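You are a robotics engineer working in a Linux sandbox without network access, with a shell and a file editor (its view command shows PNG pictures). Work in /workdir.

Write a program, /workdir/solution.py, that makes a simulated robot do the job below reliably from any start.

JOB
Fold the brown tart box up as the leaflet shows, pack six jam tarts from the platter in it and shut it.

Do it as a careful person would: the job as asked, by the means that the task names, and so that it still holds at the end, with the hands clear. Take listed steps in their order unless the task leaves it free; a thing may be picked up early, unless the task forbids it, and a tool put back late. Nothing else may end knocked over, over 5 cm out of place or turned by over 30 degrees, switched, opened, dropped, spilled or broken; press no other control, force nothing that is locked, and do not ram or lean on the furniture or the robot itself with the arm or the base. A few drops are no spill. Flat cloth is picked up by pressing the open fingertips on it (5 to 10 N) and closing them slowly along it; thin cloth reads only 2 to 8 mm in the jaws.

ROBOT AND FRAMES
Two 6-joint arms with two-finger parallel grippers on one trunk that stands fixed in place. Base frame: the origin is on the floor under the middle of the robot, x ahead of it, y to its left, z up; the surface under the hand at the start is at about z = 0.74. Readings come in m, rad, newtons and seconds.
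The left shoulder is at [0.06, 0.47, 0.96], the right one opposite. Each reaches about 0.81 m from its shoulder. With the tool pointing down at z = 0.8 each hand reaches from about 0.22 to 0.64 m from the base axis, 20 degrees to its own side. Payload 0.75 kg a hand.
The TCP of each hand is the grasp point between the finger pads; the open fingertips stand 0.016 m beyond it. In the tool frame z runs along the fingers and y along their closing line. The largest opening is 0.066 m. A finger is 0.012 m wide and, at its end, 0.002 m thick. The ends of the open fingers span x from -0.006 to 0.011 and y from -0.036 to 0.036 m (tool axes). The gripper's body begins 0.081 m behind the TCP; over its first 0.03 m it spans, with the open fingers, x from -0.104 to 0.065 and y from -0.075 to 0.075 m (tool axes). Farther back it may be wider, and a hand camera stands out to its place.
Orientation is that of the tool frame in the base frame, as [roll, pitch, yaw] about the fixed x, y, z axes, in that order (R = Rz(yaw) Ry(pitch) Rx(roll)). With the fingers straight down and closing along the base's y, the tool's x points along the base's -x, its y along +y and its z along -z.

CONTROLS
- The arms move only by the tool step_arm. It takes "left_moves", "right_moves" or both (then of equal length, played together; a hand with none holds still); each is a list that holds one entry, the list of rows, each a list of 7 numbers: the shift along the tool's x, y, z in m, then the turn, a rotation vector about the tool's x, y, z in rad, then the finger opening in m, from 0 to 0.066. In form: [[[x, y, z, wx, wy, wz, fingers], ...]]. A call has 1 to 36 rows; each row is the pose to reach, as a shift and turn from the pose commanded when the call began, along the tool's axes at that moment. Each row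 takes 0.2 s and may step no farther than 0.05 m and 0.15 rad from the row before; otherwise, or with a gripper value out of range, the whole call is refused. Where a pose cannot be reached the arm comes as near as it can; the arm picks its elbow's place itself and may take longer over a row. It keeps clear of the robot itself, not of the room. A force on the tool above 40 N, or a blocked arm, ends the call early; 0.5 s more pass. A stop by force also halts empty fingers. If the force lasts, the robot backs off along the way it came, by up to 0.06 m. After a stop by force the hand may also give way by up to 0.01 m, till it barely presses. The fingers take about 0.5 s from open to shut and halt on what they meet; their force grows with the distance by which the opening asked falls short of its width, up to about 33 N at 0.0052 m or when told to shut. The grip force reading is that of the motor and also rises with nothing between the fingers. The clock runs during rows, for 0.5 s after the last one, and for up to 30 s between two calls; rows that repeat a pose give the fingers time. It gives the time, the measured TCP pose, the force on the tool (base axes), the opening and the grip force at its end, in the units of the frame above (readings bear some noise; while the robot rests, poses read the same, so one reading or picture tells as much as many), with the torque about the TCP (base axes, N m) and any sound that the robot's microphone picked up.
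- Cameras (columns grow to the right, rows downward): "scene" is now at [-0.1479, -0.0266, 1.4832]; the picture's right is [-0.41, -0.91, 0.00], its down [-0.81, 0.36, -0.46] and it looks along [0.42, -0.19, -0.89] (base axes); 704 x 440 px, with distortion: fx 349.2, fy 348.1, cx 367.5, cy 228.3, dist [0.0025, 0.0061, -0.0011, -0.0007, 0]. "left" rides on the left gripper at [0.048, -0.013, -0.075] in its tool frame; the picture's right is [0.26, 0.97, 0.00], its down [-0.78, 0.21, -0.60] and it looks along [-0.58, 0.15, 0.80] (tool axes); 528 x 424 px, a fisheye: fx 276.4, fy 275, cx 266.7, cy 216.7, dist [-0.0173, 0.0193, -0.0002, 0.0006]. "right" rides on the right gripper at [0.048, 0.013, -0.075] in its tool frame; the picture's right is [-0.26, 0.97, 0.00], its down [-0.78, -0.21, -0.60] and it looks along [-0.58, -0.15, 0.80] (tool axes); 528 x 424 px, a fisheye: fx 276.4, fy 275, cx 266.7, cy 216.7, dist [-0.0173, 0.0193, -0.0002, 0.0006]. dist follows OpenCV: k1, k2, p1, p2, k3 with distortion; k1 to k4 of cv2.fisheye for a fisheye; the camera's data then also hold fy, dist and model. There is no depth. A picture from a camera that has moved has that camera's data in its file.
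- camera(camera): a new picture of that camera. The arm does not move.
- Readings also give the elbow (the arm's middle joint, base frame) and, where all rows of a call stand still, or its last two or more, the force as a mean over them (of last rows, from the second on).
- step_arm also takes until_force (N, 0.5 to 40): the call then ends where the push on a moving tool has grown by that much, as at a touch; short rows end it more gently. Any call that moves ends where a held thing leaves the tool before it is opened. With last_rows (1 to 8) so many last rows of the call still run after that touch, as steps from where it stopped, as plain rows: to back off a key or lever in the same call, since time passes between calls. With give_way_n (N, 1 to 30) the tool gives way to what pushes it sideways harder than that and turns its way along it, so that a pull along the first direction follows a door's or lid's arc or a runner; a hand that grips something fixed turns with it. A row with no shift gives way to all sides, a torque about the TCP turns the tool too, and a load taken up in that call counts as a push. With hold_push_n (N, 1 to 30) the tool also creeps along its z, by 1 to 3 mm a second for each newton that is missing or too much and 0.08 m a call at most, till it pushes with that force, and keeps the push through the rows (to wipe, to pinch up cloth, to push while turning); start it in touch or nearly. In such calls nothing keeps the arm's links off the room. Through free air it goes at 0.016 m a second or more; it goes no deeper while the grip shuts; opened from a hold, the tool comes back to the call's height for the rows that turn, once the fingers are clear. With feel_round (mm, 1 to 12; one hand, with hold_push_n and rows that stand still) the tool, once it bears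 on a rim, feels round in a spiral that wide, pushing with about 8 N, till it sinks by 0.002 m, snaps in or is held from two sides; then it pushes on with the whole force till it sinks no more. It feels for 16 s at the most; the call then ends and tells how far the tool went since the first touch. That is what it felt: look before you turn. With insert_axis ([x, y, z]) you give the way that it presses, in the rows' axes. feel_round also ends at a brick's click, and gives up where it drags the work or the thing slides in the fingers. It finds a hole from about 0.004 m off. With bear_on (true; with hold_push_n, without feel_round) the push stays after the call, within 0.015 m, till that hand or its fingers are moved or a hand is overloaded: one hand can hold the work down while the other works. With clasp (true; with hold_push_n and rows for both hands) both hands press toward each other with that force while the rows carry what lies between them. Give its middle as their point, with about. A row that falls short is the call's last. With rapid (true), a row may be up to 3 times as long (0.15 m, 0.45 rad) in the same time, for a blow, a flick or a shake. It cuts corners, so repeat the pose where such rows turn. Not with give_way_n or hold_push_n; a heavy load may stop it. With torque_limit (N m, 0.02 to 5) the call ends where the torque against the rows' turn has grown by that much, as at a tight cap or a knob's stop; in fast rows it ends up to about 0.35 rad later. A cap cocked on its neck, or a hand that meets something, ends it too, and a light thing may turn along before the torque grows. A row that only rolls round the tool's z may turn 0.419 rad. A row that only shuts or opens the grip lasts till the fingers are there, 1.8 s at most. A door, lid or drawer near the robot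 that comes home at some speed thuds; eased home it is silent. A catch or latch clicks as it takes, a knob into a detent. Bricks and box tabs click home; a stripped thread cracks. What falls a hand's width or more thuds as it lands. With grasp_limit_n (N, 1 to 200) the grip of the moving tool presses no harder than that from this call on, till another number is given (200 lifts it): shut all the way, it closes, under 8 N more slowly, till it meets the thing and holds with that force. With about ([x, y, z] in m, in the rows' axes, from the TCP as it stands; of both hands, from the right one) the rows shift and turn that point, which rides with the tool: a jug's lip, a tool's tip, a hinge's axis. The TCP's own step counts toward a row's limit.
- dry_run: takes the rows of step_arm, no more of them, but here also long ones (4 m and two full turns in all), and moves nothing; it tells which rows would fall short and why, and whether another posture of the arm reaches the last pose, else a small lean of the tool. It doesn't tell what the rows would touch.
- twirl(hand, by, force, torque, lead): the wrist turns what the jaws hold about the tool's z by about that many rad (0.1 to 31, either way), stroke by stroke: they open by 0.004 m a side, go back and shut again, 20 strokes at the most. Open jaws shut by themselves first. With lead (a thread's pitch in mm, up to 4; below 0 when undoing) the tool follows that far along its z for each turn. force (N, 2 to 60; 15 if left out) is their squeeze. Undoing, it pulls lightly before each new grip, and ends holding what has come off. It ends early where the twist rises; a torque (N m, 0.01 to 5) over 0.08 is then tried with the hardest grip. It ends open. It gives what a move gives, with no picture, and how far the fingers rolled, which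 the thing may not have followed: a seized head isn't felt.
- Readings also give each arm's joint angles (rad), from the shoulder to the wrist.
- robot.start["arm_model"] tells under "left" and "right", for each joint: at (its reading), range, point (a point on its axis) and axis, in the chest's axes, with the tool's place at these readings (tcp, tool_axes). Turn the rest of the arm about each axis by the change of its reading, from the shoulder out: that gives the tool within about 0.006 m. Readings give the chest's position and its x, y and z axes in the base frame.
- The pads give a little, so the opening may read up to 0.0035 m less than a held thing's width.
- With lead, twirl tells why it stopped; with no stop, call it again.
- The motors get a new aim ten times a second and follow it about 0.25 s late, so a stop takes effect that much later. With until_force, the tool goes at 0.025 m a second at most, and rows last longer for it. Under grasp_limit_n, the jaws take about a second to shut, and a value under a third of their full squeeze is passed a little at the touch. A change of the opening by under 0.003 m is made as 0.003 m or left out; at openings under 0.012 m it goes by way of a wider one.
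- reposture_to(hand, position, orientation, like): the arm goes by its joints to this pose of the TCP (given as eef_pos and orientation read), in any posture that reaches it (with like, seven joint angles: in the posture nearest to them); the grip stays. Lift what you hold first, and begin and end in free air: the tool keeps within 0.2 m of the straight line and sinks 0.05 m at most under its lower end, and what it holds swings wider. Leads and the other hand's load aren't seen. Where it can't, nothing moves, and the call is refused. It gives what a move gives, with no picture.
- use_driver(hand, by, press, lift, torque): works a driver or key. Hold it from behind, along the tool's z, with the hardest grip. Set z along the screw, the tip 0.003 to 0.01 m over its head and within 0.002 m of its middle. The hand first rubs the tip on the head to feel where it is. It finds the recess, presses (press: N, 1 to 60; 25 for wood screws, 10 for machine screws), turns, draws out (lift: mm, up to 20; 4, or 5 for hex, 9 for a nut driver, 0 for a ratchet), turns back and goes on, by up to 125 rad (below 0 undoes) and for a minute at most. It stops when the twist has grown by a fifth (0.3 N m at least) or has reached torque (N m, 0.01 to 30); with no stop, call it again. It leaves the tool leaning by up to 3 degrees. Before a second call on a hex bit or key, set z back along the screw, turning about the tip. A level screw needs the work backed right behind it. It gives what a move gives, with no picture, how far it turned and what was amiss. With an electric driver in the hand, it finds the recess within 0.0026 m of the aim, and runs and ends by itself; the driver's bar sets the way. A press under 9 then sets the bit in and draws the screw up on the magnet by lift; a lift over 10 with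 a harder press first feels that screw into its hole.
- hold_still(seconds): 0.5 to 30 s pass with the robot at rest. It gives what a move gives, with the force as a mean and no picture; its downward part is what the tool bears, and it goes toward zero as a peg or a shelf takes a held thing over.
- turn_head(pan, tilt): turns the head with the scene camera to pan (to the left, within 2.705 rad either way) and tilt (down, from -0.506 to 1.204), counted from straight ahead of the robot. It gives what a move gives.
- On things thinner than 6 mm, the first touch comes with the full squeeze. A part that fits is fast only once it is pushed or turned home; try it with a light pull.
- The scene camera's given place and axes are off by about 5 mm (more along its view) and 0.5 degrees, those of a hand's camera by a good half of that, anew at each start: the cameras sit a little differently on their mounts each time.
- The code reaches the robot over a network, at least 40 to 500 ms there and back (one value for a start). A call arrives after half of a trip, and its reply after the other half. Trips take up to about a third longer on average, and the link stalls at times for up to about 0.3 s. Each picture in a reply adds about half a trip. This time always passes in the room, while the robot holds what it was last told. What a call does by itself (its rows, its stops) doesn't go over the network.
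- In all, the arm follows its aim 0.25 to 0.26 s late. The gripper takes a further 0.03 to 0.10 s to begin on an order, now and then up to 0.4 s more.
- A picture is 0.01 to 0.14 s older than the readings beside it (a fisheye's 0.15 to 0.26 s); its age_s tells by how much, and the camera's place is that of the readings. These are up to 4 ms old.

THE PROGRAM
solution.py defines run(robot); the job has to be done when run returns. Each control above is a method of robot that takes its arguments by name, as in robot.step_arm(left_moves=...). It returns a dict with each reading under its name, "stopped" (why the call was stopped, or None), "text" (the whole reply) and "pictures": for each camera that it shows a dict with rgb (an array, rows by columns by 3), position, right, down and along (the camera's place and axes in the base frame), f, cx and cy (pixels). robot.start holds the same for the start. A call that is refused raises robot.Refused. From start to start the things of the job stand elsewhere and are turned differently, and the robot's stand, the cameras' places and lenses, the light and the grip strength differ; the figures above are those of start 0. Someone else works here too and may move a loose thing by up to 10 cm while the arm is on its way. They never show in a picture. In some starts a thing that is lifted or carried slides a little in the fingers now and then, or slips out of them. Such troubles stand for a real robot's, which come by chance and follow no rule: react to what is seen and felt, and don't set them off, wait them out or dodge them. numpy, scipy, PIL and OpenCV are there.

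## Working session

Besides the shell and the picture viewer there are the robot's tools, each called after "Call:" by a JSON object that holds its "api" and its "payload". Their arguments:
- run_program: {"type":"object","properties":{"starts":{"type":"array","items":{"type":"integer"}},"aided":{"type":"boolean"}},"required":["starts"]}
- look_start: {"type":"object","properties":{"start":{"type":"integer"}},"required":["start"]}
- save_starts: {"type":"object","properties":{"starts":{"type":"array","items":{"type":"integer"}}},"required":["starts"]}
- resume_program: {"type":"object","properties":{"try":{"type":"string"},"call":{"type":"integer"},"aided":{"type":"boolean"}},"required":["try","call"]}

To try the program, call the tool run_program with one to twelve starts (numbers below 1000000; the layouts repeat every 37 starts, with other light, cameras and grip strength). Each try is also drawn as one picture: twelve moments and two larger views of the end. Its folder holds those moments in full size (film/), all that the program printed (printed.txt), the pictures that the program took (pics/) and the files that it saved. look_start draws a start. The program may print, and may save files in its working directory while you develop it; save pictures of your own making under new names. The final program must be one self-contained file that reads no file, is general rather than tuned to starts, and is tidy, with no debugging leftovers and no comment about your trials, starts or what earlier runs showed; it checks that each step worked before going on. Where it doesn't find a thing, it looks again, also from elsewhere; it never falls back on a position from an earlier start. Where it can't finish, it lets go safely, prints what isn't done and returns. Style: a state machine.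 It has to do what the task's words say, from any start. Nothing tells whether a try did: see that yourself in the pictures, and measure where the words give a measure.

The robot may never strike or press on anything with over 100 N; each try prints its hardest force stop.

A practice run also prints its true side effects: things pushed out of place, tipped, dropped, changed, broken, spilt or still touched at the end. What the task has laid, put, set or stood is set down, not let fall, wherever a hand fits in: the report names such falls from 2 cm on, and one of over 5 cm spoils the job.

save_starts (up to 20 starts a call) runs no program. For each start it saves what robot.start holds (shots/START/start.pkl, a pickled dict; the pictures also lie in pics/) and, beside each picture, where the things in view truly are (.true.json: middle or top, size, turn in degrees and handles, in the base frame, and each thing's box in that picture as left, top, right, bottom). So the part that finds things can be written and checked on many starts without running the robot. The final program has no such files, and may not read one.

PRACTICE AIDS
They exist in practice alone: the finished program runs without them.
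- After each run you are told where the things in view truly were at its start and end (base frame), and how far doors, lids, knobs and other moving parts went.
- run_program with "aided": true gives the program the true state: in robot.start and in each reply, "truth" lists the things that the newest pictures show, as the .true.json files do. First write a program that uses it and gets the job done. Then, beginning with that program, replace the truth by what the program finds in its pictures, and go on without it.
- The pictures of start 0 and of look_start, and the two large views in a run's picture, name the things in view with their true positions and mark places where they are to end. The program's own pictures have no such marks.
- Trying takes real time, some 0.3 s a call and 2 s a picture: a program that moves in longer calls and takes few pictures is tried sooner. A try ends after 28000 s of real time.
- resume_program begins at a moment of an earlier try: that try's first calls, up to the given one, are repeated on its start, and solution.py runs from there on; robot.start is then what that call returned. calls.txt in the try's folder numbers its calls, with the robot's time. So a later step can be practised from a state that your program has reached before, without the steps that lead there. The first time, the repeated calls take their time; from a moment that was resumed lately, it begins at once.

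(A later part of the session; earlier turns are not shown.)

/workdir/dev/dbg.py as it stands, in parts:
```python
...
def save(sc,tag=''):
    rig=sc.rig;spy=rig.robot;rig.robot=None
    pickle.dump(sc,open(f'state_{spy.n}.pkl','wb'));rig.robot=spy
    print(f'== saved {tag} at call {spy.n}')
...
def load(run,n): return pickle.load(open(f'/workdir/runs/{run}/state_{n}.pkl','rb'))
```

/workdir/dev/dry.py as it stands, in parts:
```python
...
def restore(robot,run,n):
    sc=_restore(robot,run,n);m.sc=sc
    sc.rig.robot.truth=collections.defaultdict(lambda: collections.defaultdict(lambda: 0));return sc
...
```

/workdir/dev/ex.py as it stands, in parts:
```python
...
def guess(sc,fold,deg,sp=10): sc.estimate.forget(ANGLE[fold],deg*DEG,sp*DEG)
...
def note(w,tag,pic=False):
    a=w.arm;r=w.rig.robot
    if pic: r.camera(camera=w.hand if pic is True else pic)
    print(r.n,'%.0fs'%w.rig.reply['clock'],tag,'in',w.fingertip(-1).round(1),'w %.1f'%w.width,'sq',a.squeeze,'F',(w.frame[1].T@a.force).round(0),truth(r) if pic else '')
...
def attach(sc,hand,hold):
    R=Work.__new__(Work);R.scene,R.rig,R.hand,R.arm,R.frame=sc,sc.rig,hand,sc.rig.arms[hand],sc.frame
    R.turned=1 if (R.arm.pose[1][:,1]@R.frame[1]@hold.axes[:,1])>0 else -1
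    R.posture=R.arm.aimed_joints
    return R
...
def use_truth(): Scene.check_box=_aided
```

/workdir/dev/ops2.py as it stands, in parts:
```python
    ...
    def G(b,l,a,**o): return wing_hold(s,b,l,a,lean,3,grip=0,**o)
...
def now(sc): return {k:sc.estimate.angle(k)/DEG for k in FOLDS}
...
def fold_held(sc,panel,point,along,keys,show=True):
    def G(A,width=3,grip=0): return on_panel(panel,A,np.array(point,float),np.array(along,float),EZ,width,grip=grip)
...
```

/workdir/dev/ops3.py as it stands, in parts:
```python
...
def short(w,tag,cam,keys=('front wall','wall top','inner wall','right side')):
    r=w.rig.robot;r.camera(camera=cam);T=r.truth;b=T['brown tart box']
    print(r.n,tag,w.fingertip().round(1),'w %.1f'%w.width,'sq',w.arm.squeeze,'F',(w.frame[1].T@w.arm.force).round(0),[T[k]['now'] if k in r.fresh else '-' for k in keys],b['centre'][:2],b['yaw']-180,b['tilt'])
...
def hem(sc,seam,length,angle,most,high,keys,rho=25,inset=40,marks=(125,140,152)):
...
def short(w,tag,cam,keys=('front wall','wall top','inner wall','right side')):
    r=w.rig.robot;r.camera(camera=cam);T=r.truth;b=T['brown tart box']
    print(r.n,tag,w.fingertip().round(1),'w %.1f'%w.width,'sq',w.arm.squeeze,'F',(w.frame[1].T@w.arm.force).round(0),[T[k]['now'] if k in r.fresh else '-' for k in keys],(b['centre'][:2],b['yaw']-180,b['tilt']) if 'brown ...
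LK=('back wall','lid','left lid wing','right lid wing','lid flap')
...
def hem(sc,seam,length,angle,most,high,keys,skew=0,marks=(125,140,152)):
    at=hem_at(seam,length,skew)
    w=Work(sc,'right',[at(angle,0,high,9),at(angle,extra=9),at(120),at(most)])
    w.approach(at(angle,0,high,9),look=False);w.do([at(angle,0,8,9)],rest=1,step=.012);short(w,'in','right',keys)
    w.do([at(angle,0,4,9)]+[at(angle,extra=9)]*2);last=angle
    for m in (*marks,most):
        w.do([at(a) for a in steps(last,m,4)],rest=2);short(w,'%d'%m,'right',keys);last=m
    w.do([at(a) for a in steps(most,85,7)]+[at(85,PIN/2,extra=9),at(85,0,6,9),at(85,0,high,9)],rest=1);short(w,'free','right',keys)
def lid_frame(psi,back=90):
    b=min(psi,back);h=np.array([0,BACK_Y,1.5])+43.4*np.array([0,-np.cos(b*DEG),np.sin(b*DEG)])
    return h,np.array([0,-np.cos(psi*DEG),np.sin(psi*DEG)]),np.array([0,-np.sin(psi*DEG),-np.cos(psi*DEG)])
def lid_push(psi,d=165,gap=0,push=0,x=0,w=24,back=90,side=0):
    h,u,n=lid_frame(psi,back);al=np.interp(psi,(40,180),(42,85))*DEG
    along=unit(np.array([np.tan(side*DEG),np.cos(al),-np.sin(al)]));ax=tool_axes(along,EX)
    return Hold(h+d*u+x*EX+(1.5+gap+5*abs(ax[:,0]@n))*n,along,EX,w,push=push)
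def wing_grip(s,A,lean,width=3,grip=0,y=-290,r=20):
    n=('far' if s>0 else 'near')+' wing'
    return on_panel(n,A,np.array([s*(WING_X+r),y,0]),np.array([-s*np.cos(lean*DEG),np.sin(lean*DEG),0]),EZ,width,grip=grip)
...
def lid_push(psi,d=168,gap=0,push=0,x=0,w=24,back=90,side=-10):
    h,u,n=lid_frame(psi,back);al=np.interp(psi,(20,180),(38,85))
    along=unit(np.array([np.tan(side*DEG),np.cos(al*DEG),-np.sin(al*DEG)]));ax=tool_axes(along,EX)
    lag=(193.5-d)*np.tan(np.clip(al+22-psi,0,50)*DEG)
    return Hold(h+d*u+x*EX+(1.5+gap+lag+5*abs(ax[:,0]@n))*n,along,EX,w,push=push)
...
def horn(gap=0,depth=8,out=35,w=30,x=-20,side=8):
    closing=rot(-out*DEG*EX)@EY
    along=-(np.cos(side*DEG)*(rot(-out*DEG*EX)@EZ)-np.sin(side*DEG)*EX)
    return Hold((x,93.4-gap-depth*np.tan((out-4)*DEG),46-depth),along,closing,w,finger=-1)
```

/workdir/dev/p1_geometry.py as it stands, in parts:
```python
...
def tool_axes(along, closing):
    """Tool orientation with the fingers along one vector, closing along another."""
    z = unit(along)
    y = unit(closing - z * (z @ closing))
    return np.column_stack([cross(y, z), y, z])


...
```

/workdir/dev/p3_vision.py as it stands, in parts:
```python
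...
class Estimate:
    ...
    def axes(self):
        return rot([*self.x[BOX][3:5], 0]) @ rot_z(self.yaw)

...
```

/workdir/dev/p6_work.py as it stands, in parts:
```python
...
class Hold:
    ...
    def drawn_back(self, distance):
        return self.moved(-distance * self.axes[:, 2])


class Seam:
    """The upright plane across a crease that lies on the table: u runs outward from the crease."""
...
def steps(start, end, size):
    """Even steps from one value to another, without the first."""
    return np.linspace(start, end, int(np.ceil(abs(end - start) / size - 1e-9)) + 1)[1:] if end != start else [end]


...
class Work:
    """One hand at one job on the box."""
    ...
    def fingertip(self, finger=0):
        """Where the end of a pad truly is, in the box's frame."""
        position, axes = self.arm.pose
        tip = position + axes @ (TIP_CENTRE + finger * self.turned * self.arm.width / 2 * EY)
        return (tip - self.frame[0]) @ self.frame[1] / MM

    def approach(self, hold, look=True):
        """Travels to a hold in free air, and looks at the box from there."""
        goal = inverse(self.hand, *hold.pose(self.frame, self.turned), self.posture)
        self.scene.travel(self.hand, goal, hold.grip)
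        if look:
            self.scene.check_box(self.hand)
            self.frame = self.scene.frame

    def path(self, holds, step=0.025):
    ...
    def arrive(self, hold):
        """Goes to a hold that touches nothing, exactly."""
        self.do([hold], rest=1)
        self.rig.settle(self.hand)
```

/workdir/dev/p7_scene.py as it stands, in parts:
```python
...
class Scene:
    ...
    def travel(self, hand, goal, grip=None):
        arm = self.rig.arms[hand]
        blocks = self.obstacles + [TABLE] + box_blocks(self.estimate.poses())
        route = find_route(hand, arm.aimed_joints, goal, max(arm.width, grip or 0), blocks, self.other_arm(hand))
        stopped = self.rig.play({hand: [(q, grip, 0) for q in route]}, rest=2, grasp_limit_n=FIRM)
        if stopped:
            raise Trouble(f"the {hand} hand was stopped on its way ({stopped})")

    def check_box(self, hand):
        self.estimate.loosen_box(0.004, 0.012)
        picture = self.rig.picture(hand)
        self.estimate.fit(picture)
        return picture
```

Call:
{"api": "resume_program", "payload": {"try": "120_start3", "call": 429, "aided": true}}

```text
start 3: the program ran to its end; ended at 734 s after 49 calls; force stops 0; side effects: tart box lid is still touched; picture: runs/128_start3/film.png
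truly, at the start (base frame, m): brown tart box middle [0.439, -0.214, 0.742], turned 173.0 degrees; jam tart middle [0.573, 0.11, 0.761], turned 18.0 degrees; brown tart box inside top [0.438, -0.215, 0.743], turned 173.0 degrees; jam tart middle [0.577, 0.196, 0.761], turned 42.0 degrees; jam tart middle [0.566, 0.018, 0.761], turned 32.0 degrees; jam tart middle [0.491, 0.204, 0.761], turned 78.0 degrees; jam tart middle [0.486, 0.11, 0.761], turned 1.0 degrees; jam tart middle [0.483, 0.027, 0.761], turned 43.0 degrees; brown tart box front wall middle [0.454, -0.091, 0.742], turned to -0.1 degrees (shut 90.0, open 0.0); brown tart box right front ear middle [0.338, -0.074, 0.742], turned to 0.0 degrees (shut 90.0, open 0.0); brown tart box wall top middle [0.458, -0.067, 0.742], turned to -0.0 degrees (shut 90.0, open 0.0); brown tart box right side middle [0.321, -0.198, 0.742], turned to 0.0 degrees (shut 90.0, open 0.0); brown tart box inner wall middle [0.461, -0.042, 0.742], turned to -0.0 degrees (shut 90.0, open 0.0); brown tart box left front ear middle [0.572, -0.104, 0.742], turned to 0.0 degrees (shut 90.0, open 0.0); brown tart box left side middle [0.556, -0.229, 0.742], turned to 0.0 degrees (shut 90.0, open 0.0); platter middle [0.529, 0.111, 0.745], turned -3.0 degrees
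truly, at the end (base frame, m): brown tart box middle [0.405, -0.171, 0.741], turned 175.0 degrees; jam tart middle [0.574, 0.114, 0.761], turned 17.0 degrees; brown tart box inside top [0.405, -0.172, 0.743], turned 175.0 degrees; jam tart middle [0.579, 0.2, 0.761], turned 41.0 degrees; jam tart middle [0.565, 0.023, 0.761], turned 31.0 degrees; jam tart middle [0.493, 0.209, 0.761], turned 77.0 degrees; jam tart middle [0.487, 0.116, 0.761], turned 1.0 degrees; jam tart middle [0.483, 0.033, 0.761], turned 43.0 degrees; brown tart box lid middle [0.403, -0.191, 0.837], turned to 56.3 degrees (shut 90.0, open 0.0); brown tart box left lid wing middle [0.495, -0.188, 0.825], turned to 92.8 degrees (shut 90.0, open 0.0); brown tart box lid flap middle [0.412, -0.096, 0.881], turned to 65.5 degrees (shut 90.0, open 0.0); brown tart box right front ear middle [0.345, -0.066, 0.763], turned to 89.5 degrees (shut 90.0, open 0.0); brown tart box right lid wing middle [0.313, -0.171, 0.825], turned to 90.6 degrees (shut 90.0, open 0.0); brown tart box left side middle [0.502, -0.18, 0.763], turned to 89.3 degrees (shut 90.0, open 0.0); brown tart box wall top middle [0.414, -0.072, 0.784], turned to 90.7 degrees (shut 90.0, open 0.0); brown tart box front wall middle [0.415, -0.069, 0.763], turned to 89.3 degrees (shut 90.0, open 0.0)
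truly, parts that move: brown tart box front wall turns from 90 (shut) to 0 (open) degrees: -0.1 at the start, -0.1 to 89.3 on the way, 89.3 at the end; brown tart box right front ear turns from 90 (shut) to 0 (open) degrees: 0 at the start, 0 to 89.5 on the way, 89.5 at the end; brown tart box wall top turns from 90 (shut) to 0 (open) degrees: -0 at the start, -0 to 90.8 on the way, 90.7 at the end; brown tart box right side turns from 90 (shut) to 0 (open) degrees: 0 at the start, 0 to 89.2 on the way, 89.2 at the end; brown tart box inner wall turns from 90 (shut) to 0 (open) degrees: -0 at the start, -0 to 88.4 on the way, 88.4 at the end; brown tart box left front ear turns from 90 (shut) to 0 (open) degrees: 0 at the start, 0 to 89.5 on the way, 89.5 at the end; brown tart box left side turns from 90 (shut) to 0 (open) degrees: 0 at the start, 0 to 89.3 on the way, 89.3 at the end; brown tart box lid flap turns from 90 (shut) to 0 (open) degrees: -2.9 at the start, -34.3 to 126.7 on the way, 65.5 at the end
432 in [  82.4 -253.8   11.2] w 66.0 sq 0.0 F [ 1. -1.  2.] [3.4, -2.8, 65.5, '-', 65.6] ([0.405, -0.199], -5.0, 0)
435 168 [  60.3 -253.2    7.8] w 17.7 sq 0.1 F [ 2. -2. 15.] [-0.0, 0.0, 167.0, 58.9, 65.6] ([0.405, -0.199], -5.0, 0)
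437 free [  80.6 -253.1  119.3] w 60.0 sq 0.0 F [ 1.  0. -2.] ['-', -0.5, 92.9, '-', 65.5] ([0.404, -0.199], -5.0, 0)
440 in [ -86.2 -254.8   10.1] w 66.0 sq 0.1 F [1. 1. 1.] ['-', -0.5, '-', 58.9, 65.5] ([0.404, -0.199], -5.0, 0)
443 174 [ -63.9 -255.8    3.9] w 16.5 sq 0.1 F [-4. -1. 21.] [-0.0, 0.0, '-', 169.0, 65.5] ([0.404, -0.199], -6.0, 0)
445 free [ -80.6 -255.    97.5] w 60.0 sq 0.1 F [-0. -0. -3.] ['-', -0.4, '-', 90.7, 65.5] ([0.404, -0.199], -5.0, 0)
   aided 447 near side=89.1 near wing=90.7 inner=88.3 top=90.7 front=89.3 lid=-0.4 flap=65.5 near back ear=89.9 box=[0.404, -0.199] -5.0 tilt 0
== saved  at call 447
   aided 460 top=90.7 near side=89.1 inner=88.3 front=89.3 near back ear=89.9 flap=65.5 far side=89.3 near wing=90.7 box=[0.406, -0.196] -6.0 tilt 0
== saved  at call 460
469 716s held 1 in [-94.5  60.4  18.5] w 2.0 sq 17.0 F [ 0. -3. 20.] 
473 122 [  1.4 -17.1 189.4] w 23.8 sq 0.1 F [-2. -3.  0.] ['-', 27.7, 92.8, 90.6, 65.5] ([0.404, -0.184], -6.0, 0)
   aided 478 lid=56.3 far wing=92.8 flap=65.5 near front ear=89.5 near wing=90.6 back=90.6 far side=89.3 top=90.7 box=[0.405, -0.171] -5.0 tilt 0
== saved  at call 478
```

```bash
cd /workdir; tail -5 dev/ops3.py; cat > solution.py <<'E'
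import sys;sys.path.insert(0,'/workdir/dev')
from ops3 import *
def run(robot):
    sc=restore(robot,'128_start3',478);r=sc.rig.robot;e=sc.estimate;use_truth()
    P=lambda a,**o: lid_push(a,d=125,**o)
    w=attach(sc,'right',P(150))
    w.do([P(p) for p in (148,150,152,154)],rest=1);short(w,'154','left',LK);guess(sc,'lid',64,2)
    L=Work(sc,'left',[horn(5).drawn_back(70),horn()])
    L.approach(horn(5).drawn_back(70),look=False);L.arrive(horn(5).drawn_back(14));L.do([horn(5),horn(2),horn(-1)],rest=2);short(L,'hooked','left',LK);save(sc)
    last=154
    for m in (160,165,170,175):
        w.do([P(p) for p in steps(last,m,2)],rest=1);short(w,str(m),'left',LK);print('  L',L.fingertip(-1).round(1));last=m
        if w.arm.force[2]>14: break
    L.do([horn(0).drawn_back(d) for d in (5,10,16,25,50,90)],rest=1);short(w,'out','left',LK)
    for m,p in ((180,0),(180,25)):
        w.do([P(a,push=p) for a in steps(last,m,2)],rest=2);short(w,'%d %d'%(m,p),'left',LK);last=m
    save(sc)
    w.do([P(180,gap=g) for g in (3,10,40,120)],rest=3);short(w,'free','left',LK)
    r.hold_still(seconds=15);short(w,'later','left',LK)
E
python dev/dry.py 2>&1 | tail -4
```

```text
    return L,H,op
def horn(gap=0,depth=8,out=35,w=30,x=-20,side=8):
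    closing=rot(-out*DEG*EX)@EY
    along=-(np.cos(side*DEG)*(rot(-out*DEG*EX)@EZ)-np.sin(side*DEG)*EX)
    return Hold((x,93.4-gap-depth*np.tan((out-4)*DEG),46-depth),along,closing,w,finger=-1)
== saved  at call 498
500 free [ -0.   23.4 166.8] w 24.0 sq 0 F [0. 0. 0.] ['-', '-', '-', '-', '-'] 
502 later [ -0.   23.4 166.8] w 24.0 sq 0 F [0. 0. 0.] ['-', '-', '-', '-', '-'] 
DRY OK, 25 s
```

Call:
{"api": "resume_program", "payload": {"try": "128_start3", "call": 478, "aided": true}}

```text
start 3: the program ran to its end; ended at 779 s after 23 calls; force stops 0; side effects: tart box lid is still touched; picture: runs/129_start3/film.png
truly, at the start (base frame, m): brown tart box middle [0.439, -0.214, 0.742], turned 173.0 degrees; jam tart middle [0.573, 0.11, 0.761], turned 18.0 degrees; brown tart box inside top [0.438, -0.215, 0.743], turned 173.0 degrees; jam tart middle [0.577, 0.196, 0.761], turned 42.0 degrees; jam tart middle [0.566, 0.018, 0.761], turned 32.0 degrees; jam tart middle [0.491, 0.204, 0.761], turned 78.0 degrees; jam tart middle [0.486, 0.11, 0.761], turned 1.0 degrees; jam tart middle [0.483, 0.027, 0.761], turned 43.0 degrees; brown tart box front wall middle [0.454, -0.091, 0.742], turned to -0.1 degrees (shut 90.0, open 0.0); brown tart box right front ear middle [0.338, -0.074, 0.742], turned to 0.0 degrees (shut 90.0, open 0.0); brown tart box wall top middle [0.458, -0.067, 0.742], turned to -0.0 degrees (shut 90.0, open 0.0); brown tart box right side middle [0.321, -0.198, 0.742], turned to 0.0 degrees (shut 90.0, open 0.0); brown tart box inner wall middle [0.461, -0.042, 0.742], turned to -0.0 degrees (shut 90.0, open 0.0); brown tart box left front ear middle [0.572, -0.104, 0.742], turned to 0.0 degrees (shut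 90.0, open 0.0); brown tart box left side middle [0.556, -0.229, 0.742], turned to 0.0 degrees (shut 90.0, open 0.0); platter middle [0.529, 0.111, 0.745], turned -3.0 degrees
truly, at the end (base frame, m): brown tart box middle [0.408, -0.145, 0.742], turned 179.0 degrees; jam tart middle [0.574, 0.114, 0.761], turned 17.0 degrees; brown tart box inside top [0.408, -0.147, 0.743], turned 179.0 degrees; jam tart middle [0.579, 0.2, 0.761], turned 41.0 degrees; jam tart middle [0.565, 0.023, 0.761], turned 31.0 degrees; jam tart middle [0.493, 0.209, 0.761], turned 77.0 degrees; jam tart middle [0.487, 0.116, 0.761], turned 1.0 degrees; jam tart middle [0.483, 0.033, 0.761], turned 43.0 degrees; brown tart box lid flap middle [0.409, -0.112, 0.93], turned to 24.3 degrees (shut 90.0, open 0.0); brown tart box lid middle [0.407, -0.193, 0.853], turned to 60.5 degrees (shut 90.0, open 0.0); brown tart box wall top middle [0.41, -0.046, 0.785], turned to 90.5 degrees (shut 90.0, open 0.0); brown tart box front wall middle [0.411, -0.043, 0.763], turned to 89.3 degrees (shut 90.0, open 0.0); brown tart box inner wall middle [0.41, -0.05, 0.763], turned to 88.5 degrees (shut 90.0, open 0.0); brown tart box right front ear middle [0.341, -0.045, 0.763], turned to 89.5 degrees (shut 90.0, open 0.0); brown tart box left lid wing middle [0.499, -0.181, 0.844], turned to 92.6 degrees (shut 90.0, open 0.0); brown tart box right lid wing middle [0.316, -0.177, 0.844], turned to 90.4 degrees (shut 90.0, open 0.0)
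truly, parts that move: brown tart box front wall turns from 90 (shut) to 0 (open) degrees: -0.1 at the start, -0.1 to 89.3 on the way, 89.3 at the end; brown tart box right front ear turns from 90 (shut) to 0 (open) degrees: 0 at the start, 0 to 89.5 on the way, 89.5 at the end; brown tart box wall top turns from 90 (shut) to 0 (open) degrees: -0 at the start, -0 to 90.8 on the way, 90.5 at the end; brown tart box right side turns from 90 (shut) to 0 (open) degrees: 0 at the start, 0 to 89.2 on the way, 89.1 at the end; brown tart box inner wall turns from 90 (shut) to 0 (open) degrees: -0 at the start, -0 to 88.5 on the way, 88.5 at the end; brown tart box left front ear turns from 90 (shut) to 0 (open) degrees: 0 at the start, 0 to 0 on the way, 0 at the end; brown tart box left side turns from 90 (shut) to 0 (open) degrees: 0 at the start, 0 to 89.3 on the way, 89.3 at the end; brown tart box lid flap turns from 90 (shut) to 0 (open) degrees: 65.6 at the start, 0.9 to 65.6 on the way, 24.3 at the end
480 154 [  1.5   9.2 102.6] w 23.8 sq 0.0 F [-2. -2.  2.] [90.6, 61.3, 92.8, 90.6, 65.5] ([0.404, -0.159], -5.0, 0)
487 hooked [-18.8 100.3  33.6] w 29.7 sq 0.1 F [ 3. -4. -1.] ['-', 61.3, 92.8, 90.6, 65.5] ([0.404, -0.157], -4.0, 0)
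== saved  at call 487
489 160 [ 6.  13.1 95.1] w 23.5 sq 0.1 F [-3. -6.  7.] ['-', 65.0, 92.8, 90.6, 52.7] ([0.408, -0.159], -4.0, 0)
  L [-15.   94.   39.8]
491 165 [10.5 13.  91.3] w 23.0 sq 0.1 F [ -6. -11.  16.] ['-', 73.3, 92.7, 90.5, 39.4] ([0.412, -0.156], -4.0, 0)
  L [-11.7  96.9  39.5]
493 out [ 3.6 20.9 82.4] w 24.0 sq 0.3 F [-0.  0.  2.] ['-', 75.6, 92.6, 90.4, 26.8] ([0.408, -0.151], -2.0, 0)
495 180 0 [ 0.3 25.  51.9] w 23.2 sq 0.2 F [-4. -5.  8.] ['-', 87.7, 92.6, 90.4, 19.7] ([0.408, -0.152], -2.0, 0)
497 180 25 [ 0.4 24.7 50.5] w 23.0 sq 0.1 F [-3. -2. 18.] ['-', 88.7, 92.6, 90.4, 0.9] ([0.408, -0.152], -2.0, 0)
== saved  at call 497
499 free [  1.  24. 168.] w 23.8 sq 0.1 F [ 0.  0. -2.] ['-', 60.6, 92.6, 90.4, 24.3] ([0.408, -0.145], -1.0, 0)
501 later [  1.  24. 168.] w 23.8 sq 0.1 F [ 0.  0. -2.] ['-', 60.5, 92.6, 90.4, 24.3] ([0.408, -0.145], -1.0, 0)
```

```bash
cd /workdir/runs/129_start3/; ls pics/*.png | tail -9; ls film; python - <<'E'
import cv2,glob,numpy as np
fs=sorted(glob.glob('pics/*.png'))[-8:]
a=[cv2.imread(f) for f in fs[1:4]]
g=lambda i: (255*(i/255.)**.6).astype(np.uint8)
f=sorted(glob.glob('film/*'))
i=cv2.imread(f[4]);print(i.shape)
h,w=i.shape[:2]
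c=cv2.resize(i[int(.25*h):int(.7*h),int(.35*w):int(.7*w)],(528,424),interpolation=cv2.INTER_CUBIC)
cv2.imwrite('/tmp/m.png',np.vstack([np.hstack([g(a[0]),g(a[1])]),np.hstack([g(a[2]),g(c)])]))
E
```

```text
pics/549_left.png
pics/557_left.png
pics/559_left.png
pics/561_left.png
pics/563_left.png
pics/565_left.png
pics/567_left.png
pics/569_left.png
pics/571_left.png
00_631s.png
01_631s.png
02_667s.png
03_667s.png
04_667s.png
05_704s.png
06_704s.png
07_742s.png
08_742s.png
09_742s.png
10_779s.png
11_779s.png
(400, 640, 3)
```

View /tmp/m.png

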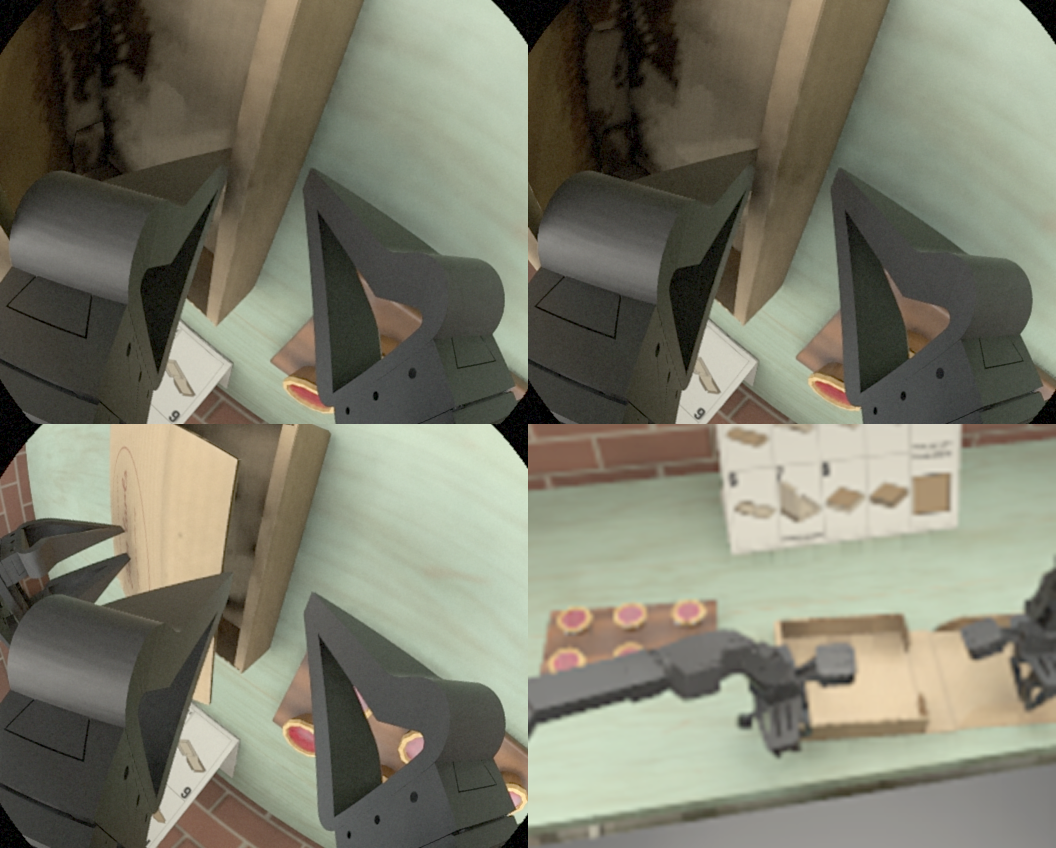

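```bash
cd /workdir
cat >> dev/ops3.py <<'E'
def brace(z=0,p=0,x=0,lean=26,y=100.5,w=64):
    along=-np.array([0,np.sin(lean*DEG),np.cos(lean*DEG)])
    return Hold((x,y-5.15*np.cos(lean*DEG),46+z+5.15*np.sin(lean*DEG)),along,EX,w,push=p)
def left_brace(sc,p=34):
    L=Work(sc,'left',[brace().drawn_back(70),brace()],(1,))
    L.approach(brace().drawn_back(70),look=False);L.arrive(brace(7));L.do([brace(2),brace(0,p/2),brace(0,p),brace(0,p)],rest=1);note(L,'brace');print(L.fingertip(1).round(1))
    return L
def unbrace(L): L.do([brace(0,14),brace(3),brace(8),brace(8).drawn_back(90)],rest=1)
def lid_vee(psi,d=168,x=45,lean=0,gap=0,push=0,w=66):
    h,u,n=lid_frame(psi);al=np.interp(psi,(20,70,125,180),(38,42,48,85))
    a=np.array([0,np.cos(al*DEG),-np.sin(al*DEG)])
    along=np.cos(lean*DEG)*a-np.sin(lean*DEG)*EX;ax=tool_axes(along,EX)
    lag=(193.5-d)*np.tan(np.clip(al+22-psi,0,50)*DEG)
    return Hold(h+d*u+x*EX+(1.5+gap+lag+5*abs(ax[:,0]@n))*n,along,EX,w,finger=-1,push=push)
E
cat > solution.py <<'E'
import sys;sys.path.insert(0,'/workdir/dev')
from ops3 import *
def run(robot):
    sc=restore(robot,'117_start3',362);r=sc.rig.robot;e=sc.estimate;use_truth()
    sc.travel('right',HOME['right']);guess(sc,'top',90,1);guess(sc,'inner',90,1);sc.check_box('left')
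    L=left_brace(sc);save(sc)
    b=now(sc)['back']
    fold_held(sc,'far wing',(WING_X+26,-310,0),(-np.sin(10*DEG),np.cos(10*DEG),0),[{'back':45,'far wing':10},{'far wing':106},{'far wing':54,'back':b}])
    fold_held(sc,'near wing',(-(WING_X+26),-310,0),(np.sin(-10*DEG),np.cos(10*DEG),0),[{'back':45,'near wing':10},{'near wing':112},{'near wing':56,'back':b}])
    fold_held(sc,'flap',(20,-355,0),(0,1,0),[{'flap':40},{'back':10,'flap':75},{'flap':122},{'flap':70}])
    hem(sc,Seam(-WING_X,-255,-EX),35.5,56,176,90,LK,skew=0,marks=())
    hem(sc,Seam(0,FLAP_Y,-EY),35.3,62,180,90,LK,skew=0,marks=())
    guess(sc,'back',0,2);guess(sc,'flap',97,2);guess(sc,'near wing',93,2);sc.check_box('right');save(sc)
    A=now(sc);f=A['far wing'];G=lambda b,a,w=3,g=0: wing_grip(1,{**A,'back':b,'far wing':a},50,w,g,y=-255)
    w=Work(sc,'right',[G(0,f,28,28).drawn_back(50),G(0,f)]+[G(b,80) for b in (30,60,75)])
    w.approach(G(0,f,28,28).drawn_back(50),look=False);w.arrive(G(0,f,28,28));w.do([G(0,f)]*4,rest=1);short(w,'grip','right',LK)
    w.do([G(b,np.interp(b,(0,30),(f,80))) for b in steps(0,88,6)],rest=1);short(w,'up','scene',LK)
    w.do([G(b,np.interp(b,(24,54),(f,80))) for b in steps(88,24,7)]+[G(24,f,28,28)]*3+[G(24,f,28,28).drawn_back(60)],rest=1)
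    guess(sc,'back',20,5);sc.check_box('right');note(L,'left');save(sc)
E
python dev/dry.py 2>&1 | tail -4
cat > /tmp/a.py <<'E'
from ops3 import *
sc=load('128_start3',460);h=brace();print(h.axes.round(2))
E
cd dev; python - < /tmp/a.py
```

```text
    L=Work(sc,'left',[brace().drawn_back(70),brace()],(1,))
  File "/workdir/dev/p6_work.py", line 103, in __init__
    raise Trouble(f"the {hand} hand can't work where the box stands")
lib.Trouble: the left hand can't work where the box stands
[[ 0.    1.   -0.  ]
 [ 0.9   0.   -0.44]
 [-0.44  0.   -0.9 ]]
```

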